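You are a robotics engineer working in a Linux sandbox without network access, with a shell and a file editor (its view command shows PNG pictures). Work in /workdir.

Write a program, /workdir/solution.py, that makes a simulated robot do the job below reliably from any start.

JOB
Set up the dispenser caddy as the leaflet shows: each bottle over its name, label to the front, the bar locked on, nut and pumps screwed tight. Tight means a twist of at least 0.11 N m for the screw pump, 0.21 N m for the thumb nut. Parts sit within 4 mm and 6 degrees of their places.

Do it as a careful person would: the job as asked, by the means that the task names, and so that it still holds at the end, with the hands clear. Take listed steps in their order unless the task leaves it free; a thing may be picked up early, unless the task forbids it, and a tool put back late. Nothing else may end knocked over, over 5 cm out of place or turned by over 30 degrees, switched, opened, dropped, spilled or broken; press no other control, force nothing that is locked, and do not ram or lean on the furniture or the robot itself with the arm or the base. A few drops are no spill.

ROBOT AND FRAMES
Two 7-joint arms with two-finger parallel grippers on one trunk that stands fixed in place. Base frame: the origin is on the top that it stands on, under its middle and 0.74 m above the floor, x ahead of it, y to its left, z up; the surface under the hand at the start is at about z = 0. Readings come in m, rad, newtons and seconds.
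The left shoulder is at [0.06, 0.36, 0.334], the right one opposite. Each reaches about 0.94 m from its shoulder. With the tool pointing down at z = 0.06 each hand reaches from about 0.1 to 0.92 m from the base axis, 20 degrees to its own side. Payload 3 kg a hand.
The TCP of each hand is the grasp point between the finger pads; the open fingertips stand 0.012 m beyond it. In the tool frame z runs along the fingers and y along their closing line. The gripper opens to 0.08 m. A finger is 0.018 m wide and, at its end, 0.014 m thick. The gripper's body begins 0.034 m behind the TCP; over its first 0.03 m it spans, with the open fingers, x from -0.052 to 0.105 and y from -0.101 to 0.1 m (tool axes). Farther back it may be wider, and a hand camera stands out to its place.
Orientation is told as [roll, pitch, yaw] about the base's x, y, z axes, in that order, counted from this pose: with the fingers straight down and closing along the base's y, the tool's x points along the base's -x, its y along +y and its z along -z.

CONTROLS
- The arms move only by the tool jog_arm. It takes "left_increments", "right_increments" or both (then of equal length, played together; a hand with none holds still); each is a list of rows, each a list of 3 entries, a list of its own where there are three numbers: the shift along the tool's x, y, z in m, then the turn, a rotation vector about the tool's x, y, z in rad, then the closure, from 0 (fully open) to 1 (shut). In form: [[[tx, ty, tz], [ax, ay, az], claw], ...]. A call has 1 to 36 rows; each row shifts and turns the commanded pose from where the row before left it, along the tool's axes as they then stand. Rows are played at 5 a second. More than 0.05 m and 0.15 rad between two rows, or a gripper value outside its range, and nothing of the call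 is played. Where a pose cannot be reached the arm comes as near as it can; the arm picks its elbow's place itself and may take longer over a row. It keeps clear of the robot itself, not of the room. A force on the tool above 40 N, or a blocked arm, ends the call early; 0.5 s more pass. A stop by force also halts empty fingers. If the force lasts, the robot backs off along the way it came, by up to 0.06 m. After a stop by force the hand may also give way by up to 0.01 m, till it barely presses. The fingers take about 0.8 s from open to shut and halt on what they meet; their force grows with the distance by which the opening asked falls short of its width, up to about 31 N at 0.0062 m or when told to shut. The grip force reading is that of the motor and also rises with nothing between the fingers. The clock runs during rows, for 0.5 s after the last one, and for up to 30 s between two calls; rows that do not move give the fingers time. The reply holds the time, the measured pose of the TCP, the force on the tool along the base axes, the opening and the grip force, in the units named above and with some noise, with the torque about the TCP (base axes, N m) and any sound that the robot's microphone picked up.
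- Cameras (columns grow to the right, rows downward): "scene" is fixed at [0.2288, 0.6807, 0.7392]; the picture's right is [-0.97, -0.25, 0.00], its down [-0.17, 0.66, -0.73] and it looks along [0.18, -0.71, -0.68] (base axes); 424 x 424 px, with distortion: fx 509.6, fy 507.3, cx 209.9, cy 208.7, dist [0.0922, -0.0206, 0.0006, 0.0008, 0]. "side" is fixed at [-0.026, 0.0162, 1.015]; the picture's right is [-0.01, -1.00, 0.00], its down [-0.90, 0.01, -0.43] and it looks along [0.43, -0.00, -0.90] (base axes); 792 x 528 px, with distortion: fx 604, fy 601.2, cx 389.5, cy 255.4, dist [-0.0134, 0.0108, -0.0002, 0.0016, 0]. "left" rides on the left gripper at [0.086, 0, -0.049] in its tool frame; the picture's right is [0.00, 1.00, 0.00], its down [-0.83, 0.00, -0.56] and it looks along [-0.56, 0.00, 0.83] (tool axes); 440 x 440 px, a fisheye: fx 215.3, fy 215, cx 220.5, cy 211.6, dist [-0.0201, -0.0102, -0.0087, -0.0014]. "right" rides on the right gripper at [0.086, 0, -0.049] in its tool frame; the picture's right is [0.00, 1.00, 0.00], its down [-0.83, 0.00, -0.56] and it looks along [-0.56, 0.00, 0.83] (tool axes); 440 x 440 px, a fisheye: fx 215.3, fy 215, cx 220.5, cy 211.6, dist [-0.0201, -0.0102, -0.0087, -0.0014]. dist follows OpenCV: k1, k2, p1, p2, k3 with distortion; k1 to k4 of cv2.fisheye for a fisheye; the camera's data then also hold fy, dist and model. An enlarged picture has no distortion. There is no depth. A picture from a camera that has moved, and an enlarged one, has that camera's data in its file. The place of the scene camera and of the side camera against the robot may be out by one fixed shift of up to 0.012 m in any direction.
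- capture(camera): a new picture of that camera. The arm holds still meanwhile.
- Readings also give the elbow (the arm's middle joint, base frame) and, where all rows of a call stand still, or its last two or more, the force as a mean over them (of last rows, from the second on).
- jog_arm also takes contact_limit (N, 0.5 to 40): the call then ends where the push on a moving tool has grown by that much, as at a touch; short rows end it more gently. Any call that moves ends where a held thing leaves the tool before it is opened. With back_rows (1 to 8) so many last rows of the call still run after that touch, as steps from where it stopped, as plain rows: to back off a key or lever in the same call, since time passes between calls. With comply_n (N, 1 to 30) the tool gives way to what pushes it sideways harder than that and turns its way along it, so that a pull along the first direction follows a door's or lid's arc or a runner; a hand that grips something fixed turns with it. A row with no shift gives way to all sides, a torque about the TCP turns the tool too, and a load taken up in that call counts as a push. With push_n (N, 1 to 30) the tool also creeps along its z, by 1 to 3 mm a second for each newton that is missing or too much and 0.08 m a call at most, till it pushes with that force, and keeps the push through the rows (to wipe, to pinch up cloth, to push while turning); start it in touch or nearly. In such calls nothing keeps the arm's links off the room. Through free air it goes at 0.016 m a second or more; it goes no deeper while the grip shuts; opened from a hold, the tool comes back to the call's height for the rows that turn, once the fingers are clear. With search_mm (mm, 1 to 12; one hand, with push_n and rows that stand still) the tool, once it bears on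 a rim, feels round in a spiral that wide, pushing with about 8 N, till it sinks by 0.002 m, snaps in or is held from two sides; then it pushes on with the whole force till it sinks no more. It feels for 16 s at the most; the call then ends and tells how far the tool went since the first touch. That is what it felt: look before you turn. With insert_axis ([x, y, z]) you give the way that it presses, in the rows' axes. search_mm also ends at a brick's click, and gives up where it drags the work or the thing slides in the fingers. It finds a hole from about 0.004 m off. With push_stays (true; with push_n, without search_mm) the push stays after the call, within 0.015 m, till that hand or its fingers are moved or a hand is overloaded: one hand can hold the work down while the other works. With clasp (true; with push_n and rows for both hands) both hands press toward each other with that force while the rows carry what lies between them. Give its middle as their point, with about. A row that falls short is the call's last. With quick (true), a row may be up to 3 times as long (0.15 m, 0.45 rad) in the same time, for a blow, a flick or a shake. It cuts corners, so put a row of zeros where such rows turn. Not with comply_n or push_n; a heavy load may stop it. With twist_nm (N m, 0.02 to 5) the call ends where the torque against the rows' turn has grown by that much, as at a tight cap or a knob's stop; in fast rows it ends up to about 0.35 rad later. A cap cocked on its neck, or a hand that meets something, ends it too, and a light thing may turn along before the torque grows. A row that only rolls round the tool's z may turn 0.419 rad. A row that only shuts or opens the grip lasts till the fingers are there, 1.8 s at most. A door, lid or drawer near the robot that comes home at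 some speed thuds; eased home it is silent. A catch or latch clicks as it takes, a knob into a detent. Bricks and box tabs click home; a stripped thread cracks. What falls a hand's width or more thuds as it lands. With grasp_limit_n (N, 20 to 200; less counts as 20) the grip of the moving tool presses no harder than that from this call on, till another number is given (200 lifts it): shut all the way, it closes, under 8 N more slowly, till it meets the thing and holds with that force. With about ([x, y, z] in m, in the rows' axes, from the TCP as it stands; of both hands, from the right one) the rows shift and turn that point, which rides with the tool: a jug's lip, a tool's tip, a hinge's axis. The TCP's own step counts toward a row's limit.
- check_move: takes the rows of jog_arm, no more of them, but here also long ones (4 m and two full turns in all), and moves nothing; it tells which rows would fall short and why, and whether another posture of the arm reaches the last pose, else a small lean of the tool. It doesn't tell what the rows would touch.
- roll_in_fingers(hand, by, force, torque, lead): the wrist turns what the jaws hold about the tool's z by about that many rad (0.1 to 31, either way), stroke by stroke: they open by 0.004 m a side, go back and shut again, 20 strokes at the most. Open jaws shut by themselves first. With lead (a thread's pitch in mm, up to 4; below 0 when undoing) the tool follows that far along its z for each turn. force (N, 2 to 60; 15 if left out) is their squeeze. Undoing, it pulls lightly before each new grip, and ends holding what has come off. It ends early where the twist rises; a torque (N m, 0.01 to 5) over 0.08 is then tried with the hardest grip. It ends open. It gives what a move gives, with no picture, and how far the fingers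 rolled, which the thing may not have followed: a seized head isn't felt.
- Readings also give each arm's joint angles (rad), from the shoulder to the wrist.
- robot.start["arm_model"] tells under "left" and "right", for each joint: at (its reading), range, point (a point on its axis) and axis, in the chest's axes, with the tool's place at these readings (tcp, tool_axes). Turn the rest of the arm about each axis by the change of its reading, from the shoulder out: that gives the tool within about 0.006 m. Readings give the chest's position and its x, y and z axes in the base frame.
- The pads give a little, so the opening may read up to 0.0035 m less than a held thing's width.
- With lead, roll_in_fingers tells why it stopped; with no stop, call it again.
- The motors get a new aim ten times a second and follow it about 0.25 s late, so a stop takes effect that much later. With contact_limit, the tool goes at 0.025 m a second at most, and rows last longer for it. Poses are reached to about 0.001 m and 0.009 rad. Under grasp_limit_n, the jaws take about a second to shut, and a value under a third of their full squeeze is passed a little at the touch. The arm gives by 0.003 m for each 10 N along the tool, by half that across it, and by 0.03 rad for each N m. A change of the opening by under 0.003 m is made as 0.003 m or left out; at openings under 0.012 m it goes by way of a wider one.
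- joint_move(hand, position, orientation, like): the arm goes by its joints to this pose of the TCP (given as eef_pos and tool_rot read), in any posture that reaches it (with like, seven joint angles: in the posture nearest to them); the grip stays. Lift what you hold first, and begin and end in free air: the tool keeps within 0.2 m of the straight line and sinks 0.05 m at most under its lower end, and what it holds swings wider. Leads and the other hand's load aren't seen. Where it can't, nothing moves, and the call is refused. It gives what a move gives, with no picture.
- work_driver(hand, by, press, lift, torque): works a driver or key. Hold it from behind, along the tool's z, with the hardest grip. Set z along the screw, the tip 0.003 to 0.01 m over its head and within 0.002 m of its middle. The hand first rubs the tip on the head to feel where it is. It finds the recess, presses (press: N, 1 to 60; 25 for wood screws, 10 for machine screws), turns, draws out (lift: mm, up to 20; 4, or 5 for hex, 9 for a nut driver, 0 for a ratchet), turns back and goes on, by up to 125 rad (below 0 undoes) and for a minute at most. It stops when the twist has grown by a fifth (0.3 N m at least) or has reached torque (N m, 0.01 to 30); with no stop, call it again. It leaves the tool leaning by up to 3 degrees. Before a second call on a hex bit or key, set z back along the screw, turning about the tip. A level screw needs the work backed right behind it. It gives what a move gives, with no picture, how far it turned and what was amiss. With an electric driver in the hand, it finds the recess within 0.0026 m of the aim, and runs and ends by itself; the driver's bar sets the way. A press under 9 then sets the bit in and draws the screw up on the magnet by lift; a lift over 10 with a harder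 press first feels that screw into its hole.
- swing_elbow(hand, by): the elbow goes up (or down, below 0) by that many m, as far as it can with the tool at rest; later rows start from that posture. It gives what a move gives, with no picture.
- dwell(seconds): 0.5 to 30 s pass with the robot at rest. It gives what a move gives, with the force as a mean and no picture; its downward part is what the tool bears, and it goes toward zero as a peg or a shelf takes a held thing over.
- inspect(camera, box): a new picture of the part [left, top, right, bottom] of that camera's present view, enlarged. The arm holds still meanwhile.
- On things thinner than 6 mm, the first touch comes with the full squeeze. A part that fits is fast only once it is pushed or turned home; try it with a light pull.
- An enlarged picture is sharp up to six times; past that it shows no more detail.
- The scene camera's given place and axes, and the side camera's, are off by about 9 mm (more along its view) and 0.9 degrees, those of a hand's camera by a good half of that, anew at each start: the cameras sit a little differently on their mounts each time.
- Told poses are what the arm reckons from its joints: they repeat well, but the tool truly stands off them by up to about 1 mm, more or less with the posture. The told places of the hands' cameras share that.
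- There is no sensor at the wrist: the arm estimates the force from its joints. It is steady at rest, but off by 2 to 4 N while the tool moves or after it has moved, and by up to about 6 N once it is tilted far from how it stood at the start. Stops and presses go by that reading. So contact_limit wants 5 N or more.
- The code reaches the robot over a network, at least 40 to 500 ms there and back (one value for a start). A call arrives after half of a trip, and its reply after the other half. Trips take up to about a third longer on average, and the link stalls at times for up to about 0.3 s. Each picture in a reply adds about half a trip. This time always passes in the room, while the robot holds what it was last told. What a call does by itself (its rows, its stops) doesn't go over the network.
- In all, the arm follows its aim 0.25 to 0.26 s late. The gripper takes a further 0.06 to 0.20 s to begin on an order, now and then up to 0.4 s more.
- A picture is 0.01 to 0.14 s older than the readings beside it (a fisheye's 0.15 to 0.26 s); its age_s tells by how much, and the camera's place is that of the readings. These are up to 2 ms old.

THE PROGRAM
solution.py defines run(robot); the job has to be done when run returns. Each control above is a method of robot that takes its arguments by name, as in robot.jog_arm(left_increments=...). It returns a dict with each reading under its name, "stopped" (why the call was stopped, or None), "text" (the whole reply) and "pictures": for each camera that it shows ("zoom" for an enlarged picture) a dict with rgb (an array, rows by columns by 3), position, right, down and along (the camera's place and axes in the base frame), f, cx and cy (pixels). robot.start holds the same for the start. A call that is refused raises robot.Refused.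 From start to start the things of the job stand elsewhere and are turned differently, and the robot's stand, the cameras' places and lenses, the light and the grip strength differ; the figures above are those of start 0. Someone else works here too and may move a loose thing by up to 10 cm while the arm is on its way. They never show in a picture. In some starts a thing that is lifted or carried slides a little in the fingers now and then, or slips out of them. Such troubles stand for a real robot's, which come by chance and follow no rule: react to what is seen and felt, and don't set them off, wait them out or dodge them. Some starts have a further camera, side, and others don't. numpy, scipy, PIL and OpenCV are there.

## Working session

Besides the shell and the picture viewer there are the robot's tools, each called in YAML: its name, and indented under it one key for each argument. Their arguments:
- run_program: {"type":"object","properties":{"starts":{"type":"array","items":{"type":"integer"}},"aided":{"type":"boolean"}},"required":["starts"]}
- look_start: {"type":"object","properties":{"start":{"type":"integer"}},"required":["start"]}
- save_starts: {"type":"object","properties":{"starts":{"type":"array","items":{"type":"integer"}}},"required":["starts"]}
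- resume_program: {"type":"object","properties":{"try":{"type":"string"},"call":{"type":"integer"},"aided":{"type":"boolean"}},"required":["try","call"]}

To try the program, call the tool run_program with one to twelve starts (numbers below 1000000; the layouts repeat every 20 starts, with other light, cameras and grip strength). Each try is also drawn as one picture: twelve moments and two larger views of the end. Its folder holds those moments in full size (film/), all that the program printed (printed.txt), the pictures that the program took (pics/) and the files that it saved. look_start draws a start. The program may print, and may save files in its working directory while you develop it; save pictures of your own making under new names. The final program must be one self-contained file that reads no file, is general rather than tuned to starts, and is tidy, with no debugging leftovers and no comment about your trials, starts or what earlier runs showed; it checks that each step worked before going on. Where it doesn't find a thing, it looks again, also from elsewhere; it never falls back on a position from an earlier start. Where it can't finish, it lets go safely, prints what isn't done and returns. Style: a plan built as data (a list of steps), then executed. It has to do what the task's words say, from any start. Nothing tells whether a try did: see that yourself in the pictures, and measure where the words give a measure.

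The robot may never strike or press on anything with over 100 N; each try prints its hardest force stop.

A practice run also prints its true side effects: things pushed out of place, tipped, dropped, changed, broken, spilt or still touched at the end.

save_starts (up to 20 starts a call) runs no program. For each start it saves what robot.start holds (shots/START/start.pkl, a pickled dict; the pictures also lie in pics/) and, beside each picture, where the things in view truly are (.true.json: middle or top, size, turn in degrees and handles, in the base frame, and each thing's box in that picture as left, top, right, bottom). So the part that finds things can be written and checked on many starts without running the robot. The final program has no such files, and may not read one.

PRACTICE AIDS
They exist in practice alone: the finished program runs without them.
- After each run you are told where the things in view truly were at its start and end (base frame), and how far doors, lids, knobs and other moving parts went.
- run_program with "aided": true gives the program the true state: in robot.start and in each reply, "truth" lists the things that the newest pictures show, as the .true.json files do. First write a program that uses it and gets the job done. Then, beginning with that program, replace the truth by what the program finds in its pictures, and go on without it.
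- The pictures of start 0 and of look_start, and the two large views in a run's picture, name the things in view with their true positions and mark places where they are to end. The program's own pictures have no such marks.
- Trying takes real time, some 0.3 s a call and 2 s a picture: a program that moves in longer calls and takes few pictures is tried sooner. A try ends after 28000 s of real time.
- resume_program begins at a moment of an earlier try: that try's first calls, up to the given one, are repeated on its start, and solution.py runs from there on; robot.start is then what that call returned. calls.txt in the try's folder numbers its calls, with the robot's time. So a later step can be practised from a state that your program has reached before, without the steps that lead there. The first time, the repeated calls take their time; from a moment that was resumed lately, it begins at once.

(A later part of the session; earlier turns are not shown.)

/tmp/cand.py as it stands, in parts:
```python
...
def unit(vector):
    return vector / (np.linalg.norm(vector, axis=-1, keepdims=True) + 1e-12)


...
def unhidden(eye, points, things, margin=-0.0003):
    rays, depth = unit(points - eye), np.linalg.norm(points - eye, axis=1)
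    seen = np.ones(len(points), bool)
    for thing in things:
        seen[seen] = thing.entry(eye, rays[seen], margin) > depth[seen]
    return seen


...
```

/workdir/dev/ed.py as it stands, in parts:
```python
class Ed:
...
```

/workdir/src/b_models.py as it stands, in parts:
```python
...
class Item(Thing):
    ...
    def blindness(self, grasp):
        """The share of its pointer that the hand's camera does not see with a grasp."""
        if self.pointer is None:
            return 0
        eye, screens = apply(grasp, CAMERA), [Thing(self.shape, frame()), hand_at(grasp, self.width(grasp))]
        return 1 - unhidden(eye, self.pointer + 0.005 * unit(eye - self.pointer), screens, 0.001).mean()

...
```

```bash
cd /workdir && sed -n 300,600p src/g_job.py
```

```text
                plays[-1][3:, 5] = roll * part.pose[:3, 2]
        try:
            self.refit(part, view, plays, slack, 0.04)
        except Trouble:
            return False
        if part in self.pumps and place in part.goals:
            part.pose = swivelled(part, view.detail, self.scene.without(part), ROLLS)
        arm.grasp = inverse(part.pose) @ arm.pose
        if place.anchor and anchor_in_view:
            self.refit(place.anchor, view, [0.3 * RESTING, RESTING], slack)
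        return True

    def set_down(self, arm, place):
        """Lower the held part from the entrance of a place until it sits there; returns whether it does."""
        part, room = arm.held, Room(self.scene.without(arm.held))

        def hand(offset):
            return shifted(place.pose, offset) @ arm.grasp

        def excess():
            return part.pose[2, 3] - place.pose[2, 3]

        for stage, height in enumerate(place.stops[1:] + place.stops[-1:] if place.aimed else ()):
            if (not self.take_aim(arm, place, stage == 0 or not place.aside)
                    or hand_fits(arm, hand(0 * Z), part.opening(arm.grasp), room) < SNUG / 2):
                return False
            level = hand(excess() * Z)
            if arm.move([level, level, hand(height * Z)], SLOW, contact_limit=10):
                return False
        for nudge in NUDGES[:None if place.anchor else 1]:
            above, home = hand(nudge + place.stops[-1] * Z), hand(nudge - 0.003 * Z)
            arm.go([above], SLOW)
            arm.trim(above)
            arm.move([home], GENTLE, contact_limit=7)
            for effort in (partial(arm.move, [home], GENTLE, contact_limit=10), arm.feel_in):
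                if place.anchor and place.slack <= excess() < RIM:
                    effort()
            if excess() < place.slack:
                return True
            arm.go([shifted(arm.pose, (above[2, 3] - arm.pose[2, 3]) * Z)], SLOW)
            if not self.take_aim(arm, place, not place.aside, 0.002):
                break
        return False

    def deliver(self, arm, *planned):
        """Put the held part down as planned, or else into the best kind of place that will have it."""
        part, failed = arm.held, []
        for places in itertools.chain([planned], self.places_for(part)):
            room = Room(self.scene.without(part))
            routes = ((place, way_to_place(arm, part, arm.grasp, arm.pose, place, room))
                      for _, place in by_cost((arm.strain(one.pose @ arm.grasp) + one.cost, one) for one in places)
                      if all(separation(place.pose, other.pose)[0] > 0.001 for other in failed))
            place, route = next(((place, route) for place, route in routes
                                 if route and arm.reaches(place.pose @ arm.grasp)), (None, None))
            if place:
                arm.travel(route)
                if self.set_down(arm, place):
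                    return arm.let_go()
                arm.go([shifted(arm.pose, (place.stops[0] + place.pose[2, 3] - part.pose[2, 3]) * Z)], SLOW)
                failed.append(place)
        raise Trouble(f'the {part.name} cannot be put down')

    def bring(self, choose):
        """Move a part until it is seen to sit in one of its goals; returns it."""
        for _ in range(7):
            part = choose()
            self.examine(part)
            if part is not choose():
                continue
            if any(goal.holds(part) for goal in part.goals):
                return part
            if Room(self.scene.without(part, self.caddy)).gap(Thing(part.shape, part.goals[0].pose)) < 0:
                raise Trouble(f'something lies in the place of the {part.name}')
            plan = self.plan_pick(part, 1) or self.plan_pick(part, 3)
            if not plan:
                self.draw_out(part)
                continue
            arm, grasp, way_out, place = plan
            part.tries.append((arm, part.pose @ grasp))
            self.refit(part, self.approach(arm, part, grasp), [0.3 * RESTING, RESTING])
            arm.take(part, grasp)
            arm.go([shifted(arm.pose, offset) for offset in way_out], SLOW, contact_limit=14)
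            part.goals[0].turned = 0.0
            self.deliver(arm, place)
        raise Trouble(f'the {part.name} does not stay in its place')

    # screwing

    def plan_stroke(self, part, sides, angle):
        """Arm, grasp and sweep for turning a screw part in by up to an angle, from one of some sides with costs."""
        room = Room(self.scene.without(part))
        part.pose = part.goals[0].threaded(part.pose)
        for sweep in (angle, 0.7 * angle, 0.4 * angle):
            options = []
            for arm, (side, cost) in itertools.product(self.arms, sides.items()):
                grasp = frame(part.spot, rotation(side * Z) @ DOWN)
                poses = [part.pose @ grasp @ spin(share * sweep * Z) for share in np.linspace(0, 1, 12)]
                options.append((cost + max(map(arm.strain, poses)) + 0.5 * (arm is not self.busy), arm, grasp, poses))
            for _, arm, grasp, poses in by_cost(options):
                if room.clearance(arm, poses, part.opening(grasp)) > SNUG:
                    self.use(arm)
                    route = arm.route(arm.pose, backed(poses[0]), Room(self.scene), part.opening(grasp))
                    if route and arm.reaches(poses[0], poses[-1]):
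                        return arm, grasp, sweep
        raise Trouble(f'there is no room to turn the {part.name}')

    def stroke(self, part, sides, angle, pitch, force, pace, **limits):
        """Turn a screw part in by up to an angle; returns whether a torque limit was met, and its pose on the caddy."""
        arm, grasp, sweep = self.plan_stroke(part, sides, angle)
        self.watch(part, self.approach(arm, part, grasp))
        arm.take(part, grasp, force)
        goal, start = part.goals[0], arm.pose
        goal.turned += sweep
        stopped = arm.turn(sweep, pitch, pace, **limits)
        goal.turned += separation(start, arm.pose)[1] - sweep
        arm.let_go()
        if stopped and 'torque' not in stopped:
            raise Trouble(f'the arm was stopped at the {part.name}: {stopped}')
        return bool(stopped), self.watch(part, arm.look(part.corners))

    def pump_for(self, name):
        """The pump on a bottle, or else the handiest of those that are on none."""
        def order(pump):
            if pump.pose is None:
                return 1, 9
            on = [other for other, neck in self.necks.items() if separation(neck.pose, pump.pose)[0] < 0.015]
            if on:
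                return 0 if name in on else 2, 0
            return 1, round(tilt_of(pump.pose)) + 0.01 * self.pumps.index(pump)
        pump = min(self.pumps, key=order)
        pump.goals = [self.necks[name]]
        return pump

    # the steps

    def get_bearings(self):
        for arm in self.arms:
            arm.camera.error = frame()
            arm.go([shifted(arm.pose, max(0.43 - arm.pose[2, 3], 0) * Z)])
        for item in self.items:
            item.pose = None
        views = self.overview()
        self.scene.find_sides(views)
        self.take_stock(views, [self.leaflet, self.caddy, self.stand, *self.bottles.values()], 0)
        if self.caddy.pose is None or self.leaflet.pose is None:
            raise Trouble('the caddy or the leaflet is not in sight')
        self.scene.back = max(thing.corners[:, 0].max() for thing in (self.caddy, self.leaflet))
        for arm in self.arms[::-1]:
            close = self.views_of(self.caddy, 5, [arm])
            if calibrate(arm.camera, self.caddy, close, Scene(robot_body() + [self.leaflet])) > 0.0025:
                raise Trouble(f'the views of the {arm.side} camera do not agree')
        self.scene.find_sides(views)
        self.take_stock(views, [item for item in self.items if item is not self.caddy], 0)

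    def seat(self, part):
        self.fit_in(self.bring(lambda: part), part.goals[0].offset)

    def seat_bottle(self, name):
        self.seat(self.bottles[name])

    def seat_bar(self):
        self.seat(self.bar)

    def screw_nut(self):
        """Run the nut down in long strokes; once it has resisted two short, slow ones, give it a last twist."""
        nut, sides, resisted = self.bring(lambda: self.nut), dict.fromkeys(angles(12), 0), 0
        for _ in range(32):
            ahead, before = NUT_TURN - nut.goals[0].turned, self.caddy.pose
            if ahead > 0.3 and not resisted:
                met, offset = self.stroke(nut, sides, min(ahead, HALF), NUT_PITCH, LIGHTEST, EASY, twist_nm=NUT_TORQUE)
            else:
                angle = np.clip(-ahead, 0.35, 0.7)
                met, offset = self.stroke(nut, sides, angle, NUT_PITCH, HARDEST, GENTLE, twist_nm=NUT_TORQUE)
            resisted = resisted + 1 if met or separation(before, self.caddy.pose)[1] > 0.1 else 0
            if resisted > 1 and offset[2, 3] < BAR_TOP + 0.0025:
                self.stroke(nut, sides, 0.45, NUT_PITCH, HARDEST, EASY, twist_nm=NUT_TORQUE_LIMIT)
                return self.fit_in(nut, frame((POST, 0, BAR_TOP)))
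            if resisted > 3:
                break
        raise Trouble('the nut does not come tight on the bar')

    def screw_pump(self, name):
        """Turn a pump in until it is down, stays behind in light fingers and does not yield to a firm last twist."""
        pump, neck, lags = self.bring(lambda: self.pump_for(name)), self.necks[name], 0
        yaw, sides = heading((inverse(self.caddy.pose) @ pump.pose)[:3, 0]), {-QUARTER: 0, QUARTER: 0.4}
        if not neck.turned:
            neck.first_yaw = yaw
        neck.turned -= wrap(neck.turned + yaw - neck.first_yaw)
        for _ in range(14):
            angle = 0.6 if lags else np.clip(COLLAR_TURN + 0.5 - neck.turned, 0.6, HALF)
            offset = self.stroke(pump, sides, angle, COLLAR_PITCH, LIGHTEST, STEADY)[1]
            lag = wrap(neck.turned + heading(offset[:3, 0]) - neck.first_yaw)
            neck.turned, lags = neck.turned - lag, lags + 1 if lag > 0.25 else 0
            if lags + (neck.turned > COLLAR_TURN - 0.3) > 1 and offset[2, 3] < COLLAR_TIGHT + 0.0025:
                last = self.stroke(pump, sides, 0.4, COLLAR_PITCH, FIRM, EASY, twist_nm=COLLAR_TORQUE)[1]
                if separation(offset, last)[1] < 0.15:
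                    return self.fit_in(pump, standing((POCKETS[name], 0, COLLAR_TIGHT), heading(last[:3, 0])))
        raise Trouble(f'the pump of the {name} does not come tight')

    def check_all(self):
        """See that every part still sits in its place, and take the hands away."""
        views = self.views_of(self.caddy, 2, self.arms)
        self.take_stock(views, [self.caddy], 0)
        if self.caddy.pose is None:
            raise Trouble('the caddy is not where it was')
        for part, offset in self.fitted.items():
            part.pose = self.caddy.pose @ offset
        apart = replace(self.scene, members=[*self.scene.without(self.caddy).members, *self.fitted,
                                             Thing(caddy_shape(), self.caddy.pose)])
        for part in self.fitted:
            if evidence_on(part, views, apart).rate(part.pose).match < 0.5:
                raise Trouble(f'the {part.name} is not seen in its place')
        for arm in self.arms:
            self.park(arm)

    # after trouble

    def stand_back(self):
        """Take the hands out of what they were doing; they keep a loose part."""
        self.rig.call('dwell', seconds=1)
        for arm in self.arms:
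            part = arm.held
            if part and not any(goal.holds(part) for goal in part.goals):
                arm.move([shifted(arm.pose, max(0.15 - lowest(part.shape, part.pose), 0) * Z)], SLOW, contact_limit=14)
            elif not part and arm.closure == 1 and arm.opening > 0.003:
                arm.abandon()
            elif arm.pose[2, 3] < 0.16 and (part or Room(self.scene).clearance(arm, [backed(arm.pose)], 0) > 0):
                arm.let_go()

    def recover(self):
        """See where everything is now, and put down what is held; at first without carrying it round the table."""
        self.stand_back()
        self.pumps = self.pumps[1:] + self.pumps[:1]
        former, self.loads = self.loads, [arm.held for arm in self.arms]
        views = [arm.look() for arm in self.arms] if any(self.loads) and self.loads != former else self.overview()
        self.take_stock(views, [item for item in self.items if item not in self.loads], 0.004)
        if self.caddy.pose is None:
            self.search(self.caddy)
        self.empty_hands()

    def empty_hands(self):
        for arm in self.arms:
            if arm.held:
                self.use(arm)
                self.deliver(arm)

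    def leave(self):
        """End with empty hands that are clear of everything."""
        for action in (self.stand_back, self.empty_hands, *[arm.abandon for arm in self.arms if arm.held],
                       *[partial(self.park, arm) for arm in self.arms]):
            try:
                action()
            except Exception as trouble:
                print('trouble:', trouble)


@dataclass
class Step:
    """What to do, and for which bottles; among these the order is free."""
    task: str
    action: object
    names: tuple = ((),)


EACH_BOTTLE = [(name,) for name in POCKETS]
PLAN = [
    Step('find the things on the table', Job.get_bearings),
    Step('stand the {} over its name, label to the front', Job.seat_bottle, EACH_BOTTLE),
    Step('lay the bar over the necks and the stud', Job.seat_bar),
    Step('screw the nut tight', Job.screw_nut),
    Step('screw a pump tight on the {}', Job.screw_pump, EACH_BOTTLE),
    Step('check the finished caddy', Job.check_all),
]
ATTEMPTS = 5


def carry_out(job, step):
    """Do a step, with fresh attempts after trouble; returns the tasks that are left undone."""
    waiting, troubled = list(step.names), False
    for _ in range(ATTEMPTS + 2 * len(waiting)):
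        try:
            if troubled and step is not PLAN[0]:
                job.recover()
            step.action(job, *waiting[0])
            print('done:', step.task.format(*waiting.pop(0)))
            troubled = False
        except Exception as trouble:
            print('trouble:', trouble)
            waiting, troubled = waiting[1:] + waiting[:1], True
        if not waiting:
            break
    return [step.task.format(*names) for names in waiting]


def run(robot):
    job, undone = Job(robot), []
    for step in PLAN:
        undone += [step.task.format(*names) for names in step.names] if undone else carry_out(job, step)
    job.leave()
    for task in undone:
        print('NOT DONE:', task)
```

```bash
cd /workdir && cat > /tmp/e1.py <<'EOF'
from ed import Ed
b = Ed('b')
b('''    def blindness(self, grasp):
        """The share of its pointer that the hand's camera does not see with a grasp."""
        if self.pointer is None:
            return 0
''', '''    def hides_pointer(self, grasp):
        """Whether the hand's camera sees nothing of its pointer with a grasp."""
        if self.pointer is None:
            return False
''')
b('''        return 1 - unhidden(eye, self.pointer + 0.005 * unit(eye - self.pointer), screens, 0.001).mean()
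''', '''        return not unhidden(eye, self.pointer + 0.005 * unit(eye - self.pointer), screens, 0.001).any()
''')
f = Ed('f')
f('''                blind = self.part.blindness(grasp) if place in self.part.goals else 0
''', '''                blind = place in self.part.goals and self.part.hides_pointer(grasp)
''')
EOF
cat dev/ed.py; cd dev && PYTHONPATH=. python3 /tmp/e1.py; cd .. && diff -r src dev/src_ctx17; cat dev/runsim.sh; cat build.sh; nproc
```

```text
class Ed:
    def __init__(s,name): s.p='/workdir/'+(name if '/' in name else __import__('glob').glob(f'/workdir/src/{name}_*.py')[0][9:]); s.s=open(s.p).read()
    def __call__(s,a,b):
        assert a in s.s,'NOT FOUND: '+a; s.s=s.s.replace(a,b); s.save()
    def between(s,a,b,new):
        i=s.s.index(a); k=s.s.index(b,i) if b else len(s.s); s.s=s.s[:i]+new+s.s[k:]; s.save()
    def save(s): open(s.p,'w').write(s.s)
diff -r src/b_models.py dev/src_ctx17/b_models.py
135d134
<     pointer: np.ndarray = None  # points of it that show how it is turned
159,165d157
<     def hides_pointer(self, grasp):
<         """Whether the hand's camera sees nothing of its pointer with a grasp."""
<         if self.pointer is None:
<             return False
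<         eye, screens = apply(grasp, CAMERA), [Thing(self.shape, frame()), hand_at(grasp, self.width(grasp))]
<         return not unhidden(eye, self.pointer + 0.005 * unit(eye - self.pointer), screens, 0.001).any()
< 
212,213c204
<                 pinch=Pinch(0.0205 * Z, 0.041, 2, backs=(0.0163,)),
<                 pointer=np.array([(0, -y, 0.0357) for y in (0.021, 0.025, 0.029)]))
---
>                 pinch=Pinch(0.0205 * Z, 0.041, 2, backs=(0.0163,)))
diff -r src/f_plan.py dev/src_ctx17/f_plan.py
191,192c191
<                 blind = place in self.part.goals and self.part.hides_pointer(grasp)
<                 found.append((cost + extra + tight + 1.5 * blind, arm, i, k, way, place))
---
>                 found.append((cost + extra + tight, arm, i, k, way, place))
diff -r src/g_job.py dev/src_ctx17/g_job.py
30c30
<         self.necks = {name: Place(frame((x, 0, COLLAR_LOOSE)), self.caddy, (TUBE + 0.03, 0.018), 0.0025,
---
>         self.necks = {name: Place(standing((x, 0, COLLAR_LOOSE), 0.06), self.caddy, (TUBE + 0.03, 0.018), 0.0025,
export OMP_NUM_THREADS=1; cd /workdir/dev; M=$1; (timeout 570 python3 sim.py $M 13 1 2 3 4 10 11 12 14 0 > /tmp/s1.txt 2>&1 & timeout 570 python3 sim.py $M 5 6 7 8 9 15 16 17 18 19 > /tmp/s2.txt 2>&1; wait); cat /tmp/s1.txt /tmp/s2.txt | cut -c1-330
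#!/bin/bash
# build.sh [final]
cd /workdir; cat src/[a-z]_*.py > solution.py
[ "$1" = final ] || printf "\n\nimport sys; sys.path.insert(0,'/workdir/dev'); import harness; run = harness.wrapped(globals())\n" >> solution.py
python3 -m py_compile solution.py && wc -l solution.py
2
```

```bash
cd /workdir && ./build.sh && cd dev && SG=1 ./runsim.sh; cd ..; cp dev/final_v4.py solution.py
```

```text
2357 solution.py
13 OK 23s calls 431 wall 0.14 sham:l30>cadd30 cond:r30>cadd30 body:r15>cadd15 bar:r15>cadd15 nut:r15>cadd15rrrrrrrrrrrrrrr pump:r0>cadd0rrrrrr pump:r0>cadd0rrrrrr pump:r0>cadd0rrrrrr
1 OK 47s calls 495 wall 0.10 sham:l45>TABLE45 sham:l15>cadd15 cond:l45>cadd45 body:l0>cadd0 [1.5] bar:l0>cadd0 nut:l0>cadd0lllllllllllllll pump:l15>cadd15llllll pump:l0>cadd0llllll pump:r30/TUBE>TABLE16 pump:r45>pump45 pump:l0>cadd0llllll
2 OK 78s calls 522 wall 0.09 sham:l45>cadd45 cond:l45(44s)>TABLE45 cond:l30>TABLE60 cond:l0>cadd0 body:r15>cadd15 bar:r0>cadd0 nut:l0>cadd0lllllllllllllll pump:r15>cadd15rlllll pump:r0>cadd0rrrrrr pump:r30>pump60 pump:r0>cadd0rrrrrr
3 OK 38s calls 480 wall 0.12 sham:l30>TABLE30 sham:l15>cadd15 cond:r15>cadd15 body:l15>cadd15 bar:l15>cadd15 nut:l15>cadd15lllllllllllllll pump:l15>cadd15llllll pump:l0>cadd0llllll pump:r30>pump60 pump:r0>cadd0rrrrrr
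4 OK 45s calls 492 wall 0.09 sham:l45>TABLE45 sham:l15>cadd15 cond:r15>cadd15 body:l15>cadd15 bar:r15>cadd15 nut:r15>cadd15rrrrrrrrrrrrrrr pump:r15>cadd15rrrrrr pump:r15>cadd15rlllll [2.0] pump:r30/LEN>TABLE30 pump:r45>cadd45rrrrrr
10 OK 42s calls 522 wall 0.01 sham:l15>cadd15 cond:r30>cadd30 body:l15>cadd15 bar:r0>TABLE0 bar:r0>cadd0 nut:l30>cadd30rrrrrrrrrrrrrrr pump:r15>cadd15rrrrrr pump:r0>cadd0llllll pump:r45>pump45 pump:r0>cadd0llllll
11 OK 37s calls 492 wall 0.10 sham:l30>cadd30 cond:l45>TABLE45 cond:l0>cadd0 body:l30>cadd30 [1.5] bar:r0>cadd0 nut:l15>cadd15lllllllllllllll pump:r15>cadd15rlllll pump:r15>cadd15rlllll pump:r45>pump45 pump:l15>cadd15llllll
12 OK 27s calls 445 wall 0.15 sham:l15>cadd15 [1.7] cond:l30>cadd30 body:l15>cadd15 bar:r0>cadd0 nut:l15>cadd15lllllllllllllll pump:r15>cadd15rrrrrr pump:r0>cadd0rrrrrr pump:r0>cadd0rrrrrr
14 OK 36s calls 460 wall 0.08 sham:l0>cadd0 cond:l30>cadd30 body:l0>cadd0 bar:l0>cadd0 nut:l15>cadd15lllllllllllllll pump:r15>cadd15rlllll pump:r15>cadd15rrrrrr [1.5] pump:r15/LEN>TABLE15 pump:r45>cadd45rrrrrr
0 OK 42s calls 505 wall 0.11 sham:l0>cadd0 cond:r30>cadd30 body:l0>cadd0 [1.5] bar:l0>cadd0 nut:l15>cadd15lllllllllllllll pump:r0>cadd0rlllll pump:r30>pump60 pump:r0>cadd0rlllll [1.7] pump:l30/LEN>TABLE30 pump:r45>cadd45rrrrrr
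5 OK 28s calls 439 wall 0.10 sham:l0>cadd0 cond:l30>cadd30 body:l0>cadd0 bar:l15>cadd15 nut:l0>cadd0lllllllllllllll pump:l0>cadd0llllll pump:l0>cadd0llllll pump:r45>cadd45rlllll
6 OK 41s calls 489 wall 0.06 sham:r30>cadd30 cond:l30>cadd30 body:l0>cadd0 bar:l0>cadd0 nut:l15>cadd15lllllllllllllll pump:r15>cadd15rlllll pump:r15>cadd15rrrrrr pump:r15>TABLE20 pump:r45>pump45 pump:l15>cadd15llllll
7 OK 31s calls 480 wall 0.13 sham:l45>cadd45 cond:r15>cadd15 body:r0>cadd0 bar:l15>cadd15 nut:r45>cadd45rrrrrrrrrrrrrrr pump:r45>cadd45rlllll pump:r45>cadd45rrrrrr [2.3] pump:r30/TUBE>TABLE30 pump:r45>cadd45rrrrrr
8 OK 28s calls 461 wall 0.07 sham:l15>cadd15 cond:l15>cadd15 body:l0>cadd0 bar:l0>cadd0 nut:r30>cadd30rrrrrrrrrrrrrrr pump:r0>cadd0rrrrrr pump:r0>cadd0rrrrrr pump:r45>pump45 pump:r0>cadd0rrrrrr
9 OK 21s calls 440 wall 0.12 sham:l30>cadd30 cond:r15>cadd15 body:r15>cadd15 bar:r15>cadd15 nut:l15>cadd15lllllllllllllll pump:r15>cadd15rrrrrr pump:r15>cadd15rrrrrr pump:r15>cadd15rrrrrr
15 OK 26s calls 453 wall 0.06 sham:l30>cadd30 cond:r15>cadd15 body:r0>cadd0 bar:r0>cadd0 [1.9] nut:r15>cadd15rrrrrrrrrrrrrrr pump:r15>cadd15rlllll pump:r0>cadd0rlllll pump:r45>cadd45rrrrrr
16 OK 46s calls 506 wall 0.12 sham:l45>cadd45 cond:l30>cadd30 body:l0>cadd0 [1.5] bar:l0>TABLE0 bar:l0>cadd0 nut:l15>cadd15lllllllllllllll pump:r15>cadd15rrrrrr pump:r15>cadd15rrrrrr pump:r15/TUBE>TABLE22 [2.0] pump:l45>pump45 pump:r15>cadd15llllll
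17 OK 31s calls 466 wall 0.05 sham:l45>TABLE45 sham:l0>cadd0 cond:l45>cadd45 body:l15>cadd15 bar:l15>cadd15 nut:l15>cadd15lllllllllllllll pump:r15>cadd15rlllll pump:l0>cadd0llllll pump:r45>cadd45rlllll
18 OK 24s calls 443 wall 0.06 sham:l0>cadd0 cond:r15>cadd15 body:l0>cadd0 bar:l0>cadd0 nut:r15>cadd15rrrrrrrrrrrrrrr pump:r0>cadd0rrrrrr pump:r0>cadd0rrrrrr pump:r0>cadd0rrrrrr
19 OK 47s calls 450 wall 0.12 sham:l30>cadd30 cond:r15>cadd15 body:l0>cadd0 bar:l0>cadd0 FINE nut:l15>cadd15lllllllllllllll pump:r15>cadd15rlllll pump:r15>cadd15rrrrrr [1.6] pump:r45>cadd45rrrrrr
```

```bash
cd /workdir && ./build.sh final && cp solution.py dev/final_v5.py && rm -rf dev/src_ctx18 && cp -r src dev/src_ctx18; ls runs | tail -8; ls dev/extra.py 2>/dev/null; grep -n "harness\|open(" solution.py | head
```

```text
2354 solution.py
065_start231
065_start232
065_start233
065_start234
065_start235
065_start236
065_start237
065_start238
1407:    def open(self):
1873:            arm.open()
1901:                    arm.open()
```

run_program:
  starts: [239,240,241,242,243,244,245,246,247,253,254,257]

```text
start 239: the program ran to its end; ended at 2411 s after 1301 calls; force stops 0; side effects: none; picture: runs/066_start239/film.png
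truly, at the start (base frame, m): dispenser caddy middle [0.35, -0.019, 0.059], turned -111.0 degrees; shampoo bottle middle [0.265, 0.422, 0.056], turned 102.0 degrees; conditioner bottle middle [0.158, 0.201, 0.056], turned -71.0 degrees; body wash bottle middle [0.393, 0.194, 0.056], turned -122.0 degrees; locking bar middle [0.165, -0.014, 0.015], turned -61.0 degrees; screw pump middle [0.327, -0.256, 0.076], turned -83.0 degrees; screw pump middle [0.344, -0.319, 0.076], turned -75.0 degrees; screw pump middle [0.371, -0.416, 0.011], turned 63.0 degrees; thumb nut middle [0.211, -0.263, 0.011], turned -102.0 degrees; leaflet middle [0.572, -0.001, 0.133], turned -90.0 degrees; pump stand middle [0.353, -0.316, 0.047], turned -75.0 degrees
truly, at the end (base frame, m): dispenser caddy middle [0.349, -0.018, 0.059], turned -112.0 degrees; shampoo bottle middle [0.385, 0.071, 0.064], turned -111.0 degrees; conditioner bottle middle [0.359, 0.006, 0.064], turned -111.0 degrees; body wash bottle middle [0.333, -0.059, 0.064], turned -112.0 degrees; locking bar middle [0.348, -0.022, 0.101], turned -112.0 degrees; screw pump middle [0.376, 0.074, 0.09], turned -110.0 degrees; screw pump middle [0.35, 0.009, 0.09], turned -111.0 degrees; screw pump middle [0.325, -0.055, 0.09], turned -113.0 degrees; thumb nut middle [0.307, -0.122, 0.115], turned -81.0 degrees
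done: find the things on the table
done: stand the shampoo over its name, label to the front
done: stand the conditioner over its name, label to the front
done: stand the body wash over its name, label to the front
done: lay the bar over the necks and the stud
done: screw the nut tight
done: screw a pump tight on the shampoo
done: screw a pump tight on the conditioner
done: screw a pump tight on the body wash
done: check the finished caddy

start 240: the program ran to its end; ended at 2903 s after 1449 calls; force stops 0; side effects: none; picture: runs/066_start240/film.png
truly, at the start (base frame, m): dispenser caddy middle [0.432, 0.071, 0.059], turned -83.0 degrees; shampoo bottle middle [0.422, 0.335, 0.056], turned 16.0 degrees; conditioner bottle middle [0.237, 0.285, 0.056], turned -98.0 degrees; body wash bottle middle [0.419, 0.258, 0.056], turned -114.0 degrees; locking bar middle [0.302, 0.086, 0.015], turned -88.0 degrees; screw pump middle [0.405, -0.15, 0.021], turned 19.0 degrees; screw pump middle [0.428, -0.246, 0.076], turned -84.0 degrees; screw pump middle [0.457, -0.35, 0.011], turned 69.0 degrees; thumb nut middle [0.253, -0.116, 0.011], turned -94.0 degrees; leaflet middle [0.617, 0.033, 0.133], turned -91.0 degrees; pump stand middle [0.437, -0.245, 0.047], turned -84.0 degrees
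truly, at the end (base frame, m): dispenser caddy middle [0.431, 0.071, 0.059], turned -82.0 degrees; shampoo bottle middle [0.418, 0.166, 0.064], turned -84.0 degrees; conditioner bottle middle [0.427, 0.096, 0.064], turned -82.0 degrees; body wash bottle middle [0.437, 0.027, 0.064], turned -82.0 degrees; locking bar middle [0.432, 0.067, 0.101], turned -82.0 degrees; screw pump middle [0.428, 0.026, 0.09], turned -82.0 degrees; screw pump middle [0.409, 0.165, 0.09], turned -83.0 degrees; screw pump middle [0.418, 0.095, 0.09], turned -81.0 degrees; thumb nut middle [0.446, -0.04, 0.115], turned -46.0 degrees
done: find the things on the table
done: stand the shampoo over its name, label to the front
done: stand the conditioner over its name, label to the front
done: stand the body wash over its name, label to the front
done: lay the bar over the necks and the stud
done: screw the nut tight
done: screw a pump tight on the shampoo
trouble: the pump stand is not where it was
done: screw a pump tight on the body wash
done: screw a pump tight on the conditioner
done: check the finished caddy

start 241: the program ran to its end; ended at 2836 s after 1683 calls; force stops 0; side effects: none; picture: runs/066_start241/film.png
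truly, at the start (base frame, m): dispenser caddy middle [0.357, 0.076, 0.059], turned -84.0 degrees; shampoo bottle middle [0.23, 0.439, 0.056], turned 95.0 degrees; conditioner bottle middle [0.205, 0.284, 0.056], turned -25.0 degrees; body wash bottle middle [0.372, 0.269, 0.056], turned -107.0 degrees; locking bar middle [0.26, 0.023, 0.015], turned -96.0 degrees; screw pump middle [0.434, -0.148, 0.076], turned -122.0 degrees; screw pump middle [0.407, -0.208, 0.076], turned -114.0 degrees; screw pump middle [0.368, -0.369, 0.011], turned -81.0 degrees; thumb nut middle [0.192, -0.057, 0.011], turned -75.0 degrees; leaflet middle [0.612, 0.164, 0.133], turned -82.0 degrees; pump stand middle [0.415, -0.212, 0.047], turned -114.0 degrees
truly, at the end (base frame, m): dispenser caddy middle [0.355, 0.078, 0.059], turned -85.0 degrees; shampoo bottle middle [0.346, 0.174, 0.064], turned -85.0 degrees; conditioner bottle middle [0.352, 0.104, 0.064], turned -85.0 degrees; body wash bottle middle [0.359, 0.034, 0.064], turned -84.0 degrees; locking bar middle [0.355, 0.075, 0.101], turned -85.0 degrees; screw pump middle [0.343, 0.104, 0.09], turned -85.0 degrees; screw pump middle [0.337, 0.174, 0.09], turned -93.0 degrees; screw pump middle [0.35, 0.034, 0.09], turned -90.0 degrees; thumb nut middle [0.365, -0.033, 0.115], turned -177.0 degrees
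done: find the things on the table
done: stand the shampoo over its name, label to the front
trouble: the conditioner bottle has slipped
trouble: the body wash bottle has slipped
done: stand the conditioner over its name, label to the front
done: stand the body wash over its name, label to the front
trouble: the bar has slipped
trouble: the bar has slipped
done: lay the bar over the necks and the stud
done: screw the nut tight
done: screw a pump tight on the shampoo
done: screw a pump tight on the conditioner
done: screw a pump tight on the body wash
done: check the finished caddy

start 242: the program ran to its end; ended at 2476 s after 1442 calls; force stops 0; side effects: none; picture: runs/066_start242/film.png
truly, at the start (base frame, m): dispenser caddy middle [0.432, 0.065, 0.059], turned -101.0 degrees; shampoo bottle middle [0.244, 0.395, 0.056], turned -9.0 degrees; conditioner bottle middle [0.159, 0.254, 0.056], turned 132.0 degrees; body wash bottle middle [0.332, 0.253, 0.056], turned -97.0 degrees; locking bar middle [0.262, 0.017, 0.015], turned -77.0 degrees; screw pump middle [0.367, -0.148, 0.076], turned -94.0 degrees; screw pump middle [0.372, -0.213, 0.076], turned -86.0 degrees; screw pump middle [0.393, -0.402, 0.011], turned -5.0 degrees; thumb nut middle [0.259, -0.174, 0.011], turned -114.0 degrees; leaflet middle [0.643, 0.074, 0.133], turned -89.0 degrees; pump stand middle [0.381, -0.213, 0.047], turned -86.0 degrees
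truly, at the end (base frame, m): dispenser caddy middle [0.439, 0.045, 0.059], turned -96.0 degrees; shampoo bottle middle [0.449, 0.141, 0.064], turned -97.0 degrees; conditioner bottle middle [0.441, 0.071, 0.064], turned -97.0 degrees; body wash bottle middle [0.434, 0.001, 0.064], turned -96.0 degrees; locking bar middle [0.439, 0.043, 0.101], turned -96.0 degrees; screw pump middle [0.432, 0.072, 0.09], turned -97.0 degrees; screw pump middle [0.44, 0.142, 0.09], turned -97.0 degrees; screw pump middle [0.425, 0.002, 0.09], turned -95.0 degrees; thumb nut middle [0.428, -0.066, 0.115], turned 143.0 degrees
done: find the things on the table
done: stand the shampoo over its name, label to the front
done: stand the conditioner over its name, label to the front
done: stand the body wash over its name, label to the front
done: lay the bar over the necks and the stud
trouble: a finger of the left hand is caught
done: screw the nut tight
done: screw a pump tight on the shampoo
done: screw a pump tight on the conditioner
done: screw a pump tight on the body wash
done: check the finished caddy

start 243: the program ran to its end; ended at 2114 s after 1339 calls; force stops 0; side effects: none; picture: runs/066_start243/film.png
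truly, at the start (base frame, m): dispenser caddy middle [0.404, 0.12, 0.059], turned -77.0 degrees; shampoo bottle middle [0.289, 0.412, 0.056], turned -163.0 degrees; conditioner bottle middle [0.234, 0.3, 0.056], turned 167.0 degrees; body wash bottle middle [0.369, 0.36, 0.056], turned -96.0 degrees; locking bar middle [0.243, 0.108, 0.015], turned -100.0 degrees; screw pump middle [0.406, -0.147, 0.076], turned -93.0 degrees; screw pump middle [0.411, -0.212, 0.076], turned -85.0 degrees; screw pump middle [0.446, -0.342, 0.011], turned -47.0 degrees; thumb nut middle [0.168, -0.088, 0.011], turned 86.0 degrees; pump stand middle [0.42, -0.211, 0.047], turned -85.0 degrees; leaflet middle [0.617, 0.202, 0.133], turned -83.0 degrees
truly, at the end (base frame, m): dispenser caddy middle [0.404, 0.12, 0.059], turned -77.0 degrees; shampoo bottle middle [0.382, 0.214, 0.064], turned -78.0 degrees; conditioner bottle middle [0.398, 0.145, 0.064], turned -78.0 degrees; body wash bottle middle [0.414, 0.078, 0.064], turned -76.0 degrees; locking bar middle [0.405, 0.117, 0.101], turned -77.0 degrees; screw pump middle [0.389, 0.144, 0.09], turned -79.0 degrees; screw pump middle [0.373, 0.212, 0.09], turned -78.0 degrees; screw pump middle [0.405, 0.076, 0.09], turned -77.0 degrees; thumb nut middle [0.43, 0.011, 0.115], turned 108.0 degrees
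done: find the things on the table
done: stand the shampoo over its name, label to the front
done: stand the conditioner over its name, label to the front
done: stand the body wash over its name, label to the front
done: lay the bar over the necks and the stud
done: screw the nut tight
done: screw a pump tight on the shampoo
done: screw a pump tight on the conditioner
done: screw a pump tight on the body wash
done: check the finished caddy

start 244: the program ran to its end; ended at 2677 s after 1545 calls; force stops 0; side effects: none; picture: runs/066_start244/film.png
truly, at the start (base frame, m): dispenser caddy middle [0.327, 0.064, 0.059], turned -77.0 degrees; shampoo bottle middle [0.223, 0.414, 0.056], turned -128.0 degrees; conditioner bottle middle [0.262, 0.285, 0.056], turned -91.0 degrees; body wash bottle middle [0.342, 0.247, 0.056], turned -95.0 degrees; locking bar middle [0.18, 0.123, 0.015], turned -85.0 degrees; screw pump middle [0.353, -0.143, 0.076], turned -84.0 degrees; screw pump middle [0.369, -0.206, 0.076], turned -76.0 degrees; screw pump middle [0.41, -0.356, 0.011], turned -95.0 degrees; thumb nut middle [0.225, -0.077, 0.011], turned -9.0 degrees; leaflet middle [0.515, 0.129, 0.133], turned -88.0 degrees; pump stand middle [0.378, -0.204, 0.047], turned -76.0 degrees
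truly, at the end (base frame, m): dispenser caddy middle [0.329, 0.063, 0.059], turned -77.0 degrees; shampoo bottle middle [0.308, 0.157, 0.064], turned -78.0 degrees; conditioner bottle middle [0.323, 0.088, 0.064], turned -78.0 degrees; body wash bottle middle [0.339, 0.02, 0.064], turned -76.0 degrees; locking bar middle [0.33, 0.061, 0.101], turned -77.0 degrees; screw pump middle [0.314, 0.086, 0.09], turned -78.0 degrees; screw pump middle [0.299, 0.155, 0.09], turned -79.0 degrees; screw pump middle [0.33, 0.018, 0.09], turned -77.0 degrees; thumb nut middle [0.354, -0.046, 0.115], turned -49.0 degrees
done: find the things on the table
trouble: the shampoo bottle has slipped
trouble: the conditioner bottle has slipped
done: stand the body wash over its name, label to the front
done: stand the shampoo over its name, label to the front
done: stand the conditioner over its name, label to the front
trouble: the bar has slipped
done: lay the bar over the necks and the stud
done: screw the nut tight
done: screw a pump tight on the shampoo
done: screw a pump tight on the conditioner
done: screw a pump tight on the body wash
done: check the finished caddy

start 245: the program ran to its end; ended at 2252 s after 1359 calls; force stops 0; side effects: none; picture: runs/066_start245/film.png
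truly, at the start (base frame, m): dispenser caddy middle [0.406, 0.103, 0.059], turned -115.0 degrees; shampoo bottle middle [0.426, 0.505, 0.056], turned -61.0 degrees; conditioner bottle middle [0.265, 0.299, 0.056], turned -105.0 degrees; body wash bottle middle [0.487, 0.325, 0.056], turned 164.0 degrees; locking bar middle [0.216, 0.111, 0.015], turned -110.0 degrees; screw pump middle [0.452, -0.093, 0.076], turned -109.0 degrees; screw pump middle [0.439, -0.156, 0.076], turned -101.0 degrees; screw pump middle [0.382, -0.359, 0.011], turned 83.0 degrees; thumb nut middle [0.188, -0.054, 0.011], turned -73.0 degrees; leaflet middle [0.637, 0.085, 0.133], turned -93.0 degrees; pump stand middle [0.448, -0.158, 0.047], turned -101.0 degrees
truly, at the end (base frame, m): dispenser caddy middle [0.404, 0.105, 0.059], turned -115.0 degrees; shampoo bottle middle [0.445, 0.192, 0.064], turned -117.0 degrees; conditioner bottle middle [0.415, 0.128, 0.064], turned -116.0 degrees; body wash bottle middle [0.385, 0.065, 0.064], turned -116.0 degrees; locking bar middle [0.403, 0.102, 0.101], turned -115.0 degrees; screw pump middle [0.406, 0.132, 0.09], turned -114.0 degrees; screw pump middle [0.437, 0.196, 0.09], turned -118.0 degrees; screw pump middle [0.377, 0.069, 0.09], turned -117.0 degrees; thumb nut middle [0.356, 0.004, 0.115], turned -70.0 degrees
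done: find the things on the table
done: stand the shampoo over its name, label to the front
done: stand the conditioner over its name, label to the front
done: stand the body wash over its name, label to the front
done: lay the bar over the necks and the stud
done: screw the nut tight
done: screw a pump tight on the shampoo
done: screw a pump tight on the conditioner
done: screw a pump tight on the body wash
done: check the finished caddy

start 246: the program ran to its end; ended at 2066 s after 1351 calls; force stops 0; side effects: none; picture: runs/066_start246/film.png
truly, at the start (base frame, m): dispenser caddy middle [0.377, -0.001, 0.059], turned -70.0 degrees; shampoo bottle middle [0.158, 0.203, 0.056], turned -115.0 degrees; conditioner bottle middle [0.248, 0.243, 0.056], turned -99.0 degrees; body wash bottle middle [0.376, 0.222, 0.056], turned -132.0 degrees; locking bar middle [0.177, 0.031, 0.015], turned -56.0 degrees; screw pump middle [0.359, -0.192, 0.076], turned -118.0 degrees; screw pump middle [0.337, -0.253, 0.076], turned -110.0 degrees; screw pump middle [0.34, -0.451, 0.011], turned 175.0 degrees; thumb nut middle [0.18, -0.124, 0.011], turned -123.0 degrees; leaflet middle [0.595, 0.059, 0.133], turned -93.0 degrees; pump stand middle [0.346, -0.256, 0.047], turned -110.0 degrees
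truly, at the end (base frame, m): dispenser caddy middle [0.376, -0.001, 0.059], turned -71.0 degrees; shampoo bottle middle [0.344, 0.089, 0.064], turned -70.0 degrees; conditioner bottle middle [0.367, 0.023, 0.064], turned -73.0 degrees; body wash bottle middle [0.39, -0.042, 0.064], turned -72.0 degrees; locking bar middle [0.377, -0.004, 0.101], turned -71.0 degrees; screw pump middle [0.358, 0.02, 0.09], turned -73.0 degrees; screw pump middle [0.335, 0.086, 0.09], turned -70.0 degrees; screw pump middle [0.382, -0.045, 0.09], turned -72.0 degrees; thumb nut middle [0.412, -0.107, 0.115], turned -152.0 degrees
done: find the things on the table
done: stand the shampoo over its name, label to the front
done: stand the conditioner over its name, label to the front
done: stand the body wash over its name, label to the front
done: lay the bar over the necks and the stud
done: screw the nut tight
done: screw a pump tight on the shampoo
done: screw a pump tight on the conditioner
done: screw a pump tight on the body wash
done: check the finished caddy

start 247: the program ran to its end; ended at 2730 s after 1569 calls; force stops 0; side effects: none; picture: runs/066_start247/film.png
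truly, at the start (base frame, m): dispenser caddy middle [0.34, -0.054, 0.059], turned -82.0 degrees; shampoo bottle middle [0.271, 0.279, 0.056], turned -65.0 degrees; conditioner bottle middle [0.122, 0.123, 0.056], turned -106.0 degrees; body wash bottle middle [0.215, 0.12, 0.056], turned 3.0 degrees; locking bar middle [0.133, -0.106, 0.015], turned -118.0 degrees; screw pump middle [0.256, -0.292, 0.076], turned -98.0 degrees; screw pump middle [0.256, -0.357, 0.076], turned -90.0 degrees; screw pump middle [0.24, -0.51, 0.011], turned -125.0 degrees; thumb nut middle [0.241, -0.218, 0.011], turned -72.0 degrees; leaflet middle [0.529, -0.035, 0.133], turned -94.0 degrees; pump stand middle [0.265, -0.357, 0.047], turned -90.0 degrees
truly, at the end (base frame, m): dispenser caddy middle [0.343, -0.053, 0.059], turned -81.0 degrees; shampoo bottle middle [0.328, 0.042, 0.064], turned -80.0 degrees; conditioner bottle middle [0.339, -0.028, 0.064], turned -83.0 degrees; body wash bottle middle [0.35, -0.097, 0.064], turned -82.0 degrees; locking bar middle [0.344, -0.056, 0.101], turned -81.0 degrees; screw pump middle [0.33, -0.029, 0.09], turned -82.0 degrees; screw pump middle [0.319, 0.041, 0.09], turned -80.0 degrees; screw pump middle [0.34, -0.098, 0.09], turned -83.0 degrees; thumb nut middle [0.36, -0.164, 0.115], turned -147.0 degrees
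done: find the things on the table
done: stand the shampoo over its name, label to the front
trouble: the conditioner bottle has slipped
done: stand the body wash over its name, label to the front
done: stand the conditioner over its name, label to the front
done: lay the bar over the necks and the stud
done: screw the nut tight
done: screw a pump tight on the shampoo
done: screw a pump tight on the conditioner
done: screw a pump tight on the body wash
done: check the finished caddy

start 253: the program ran to its end; ended at 2659 s after 1368 calls; force stops 0; side effects: none; picture: runs/066_start253/film.png
truly, at the start (base frame, m): dispenser caddy middle [0.4, 0.004, 0.059], turned -120.0 degrees; shampoo bottle middle [0.317, 0.402, 0.056], turned -1.0 degrees; conditioner bottle middle [0.214, 0.265, 0.056], turned -105.0 degrees; body wash bottle middle [0.288, 0.292, 0.056], turned -12.0 degrees; locking bar middle [0.227, 0.097, 0.015], turned -101.0 degrees; screw pump middle [0.494, -0.188, 0.076], turned -99.0 degrees; screw pump middle [0.492, -0.254, 0.076], turned -91.0 degrees; screw pump middle [0.491, -0.319, 0.076], turned -83.0 degrees; thumb nut middle [0.304, -0.215, 0.011], turned -64.0 degrees; leaflet middle [0.619, 0.115, 0.133], turned -88.0 degrees; pump stand middle [0.501, -0.254, 0.047], turned -91.0 degrees; bar rest middle [0.225, 0.091, 0.006], turned -101.0 degrees
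truly, at the end (base frame, m): dispenser caddy middle [0.396, 0.004, 0.059], turned -121.0 degrees; shampoo bottle middle [0.445, 0.087, 0.064], turned -122.0 degrees; conditioner bottle middle [0.41, 0.026, 0.064], turned -122.0 degrees; body wash bottle middle [0.373, -0.034, 0.064], turned -120.0 degrees; locking bar middle [0.395, 0.002, 0.101], turned -121.0 degrees; screw pump middle [0.438, 0.092, 0.09], turned -123.0 degrees; screw pump middle [0.365, -0.029, 0.09], turned -120.0 degrees; screw pump middle [0.402, 0.031, 0.09], turned -123.0 degrees; thumb nut middle [0.339, -0.092, 0.115], turned 0.0 degrees
done: find the things on the table
trouble: the shampoo bottle has slipped
done: stand the conditioner over its name, label to the front
done: stand the body wash over its name, label to the front
done: stand the shampoo over its name, label to the front
done: lay the bar over the necks and the stud
done: screw the nut tight
done: screw a pump tight on the shampoo
done: screw a pump tight on the conditioner
done: screw a pump tight on the body wash
done: check the finished caddy

start 254: the program ran to its end; ended at 2209 s after 1426 calls; force stops 0; side effects: none; picture: runs/066_start254/film.png
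truly, at the start (base frame, m): dispenser caddy middle [0.385, 0.04, 0.059], turned -87.0 degrees; shampoo bottle middle [0.404, 0.334, 0.056], turned 159.0 degrees; conditioner bottle middle [0.312, 0.241, 0.056], turned -94.0 degrees; body wash bottle middle [0.461, 0.234, 0.056], turned 137.0 degrees; locking bar middle [0.246, 0.017, 0.015], turned -105.0 degrees; screw pump middle [0.389, -0.214, 0.076], turned -86.0 degrees; screw pump middle [0.403, -0.277, 0.076], turned -78.0 degrees; screw pump middle [0.443, -0.376, 0.013], turned 108.0 degrees; thumb nut middle [0.261, -0.146, 0.011], turned -90.0 degrees; leaflet middle [0.627, 0.096, 0.133], turned -85.0 degrees; pump stand middle [0.412, -0.276, 0.047], turned -78.0 degrees
truly, at the end (base frame, m): dispenser caddy middle [0.385, 0.039, 0.059], turned -87.0 degrees; shampoo bottle middle [0.38, 0.135, 0.064], turned -89.0 degrees; conditioner bottle middle [0.384, 0.065, 0.064], turned -87.0 degrees; body wash bottle middle [0.387, -0.005, 0.064], turned -89.0 degrees; locking bar middle [0.385, 0.036, 0.101], turned -87.0 degrees; screw pump middle [0.371, 0.135, 0.09], turned -89.0 degrees; screw pump middle [0.375, 0.064, 0.09], turned -86.0 degrees; screw pump middle [0.378, -0.006, 0.09], turned -85.0 degrees; thumb nut middle [0.39, -0.073, 0.115], turned 11.0 degrees
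done: find the things on the table
done: stand the shampoo over its name, label to the front
done: stand the conditioner over its name, label to the front
trouble: the body wash bottle has slipped
trouble: the body wash bottle has slipped
done: stand the body wash over its name, label to the front
done: lay the bar over the necks and the stud
done: screw the nut tight
done: screw a pump tight on the shampoo
done: screw a pump tight on the conditioner
done: screw a pump tight on the body wash
done: check the finished caddy

start 257: the program ran to its end; ended at 2215 s after 1405 calls; force stops 0; side effects: none; picture: runs/066_start257/film.png
truly, at the start (base frame, m): dispenser caddy middle [0.393, 0.112, 0.059], turned -109.0 degrees; shampoo bottle middle [0.226, 0.433, 0.056], turned 112.0 degrees; conditioner bottle middle [0.219, 0.324, 0.056], turned -34.0 degrees; body wash bottle middle [0.38, 0.308, 0.056], turned -57.0 degrees; locking bar middle [0.216, 0.104, 0.015], turned -87.0 degrees; screw pump middle [0.395, -0.114, 0.075], turned 164.0 degrees; screw pump middle [0.367, -0.218, 0.076], turned -99.0 degrees; screw pump middle [0.351, -0.34, 0.011], turned 14.0 degrees; thumb nut middle [0.267, -0.09, 0.011], turned 177.0 degrees; leaflet middle [0.634, 0.07, 0.133], turned -84.0 degrees; pump stand middle [0.376, -0.219, 0.047], turned -99.0 degrees
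truly, at the end (base frame, m): dispenser caddy middle [0.393, 0.111, 0.059], turned -109.0 degrees; shampoo bottle middle [0.424, 0.202, 0.064], turned -111.0 degrees; conditioner bottle middle [0.402, 0.136, 0.064], turned -110.0 degrees; body wash bottle middle [0.379, 0.069, 0.064], turned -108.0 degrees; locking bar middle [0.392, 0.108, 0.101], turned -109.0 degrees; screw pump middle [0.415, 0.205, 0.09], turned -110.0 degrees; screw pump middle [0.393, 0.139, 0.09], turned -110.0 degrees; screw pump middle [0.371, 0.072, 0.09], turned -108.0 degrees; thumb nut middle [0.357, 0.005, 0.115], turned -175.0 degrees
done: find the things on the table
done: stand the shampoo over its name, label to the front
done: stand the conditioner over its name, label to the front
done: stand the body wash over its name, label to the front
done: lay the bar over the necks and the stud
trouble: the nut is not where it was
done: screw the nut tight
done: screw a pump tight on the shampoo
done: screw a pump tight on the conditioner
done: screw a pump tight on the body wash
done: check the finished caddy
```

```bash
cd /workdir; ls runs/066_start241; ls runs/066_start241/film | head -20; ls runs/066_start241/pics | wc -l
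```

```text
calls.txt
film
film.png
pics
printed.txt
solution.py
00_0s.png
01_70s.png
02_139s.png
03_279s.png
04_431s.png
05_666s.png
06_969s.png
07_1193s.png
08_1472s.png
09_1918s.png
10_2361s.png
11_2836s.png
720
```

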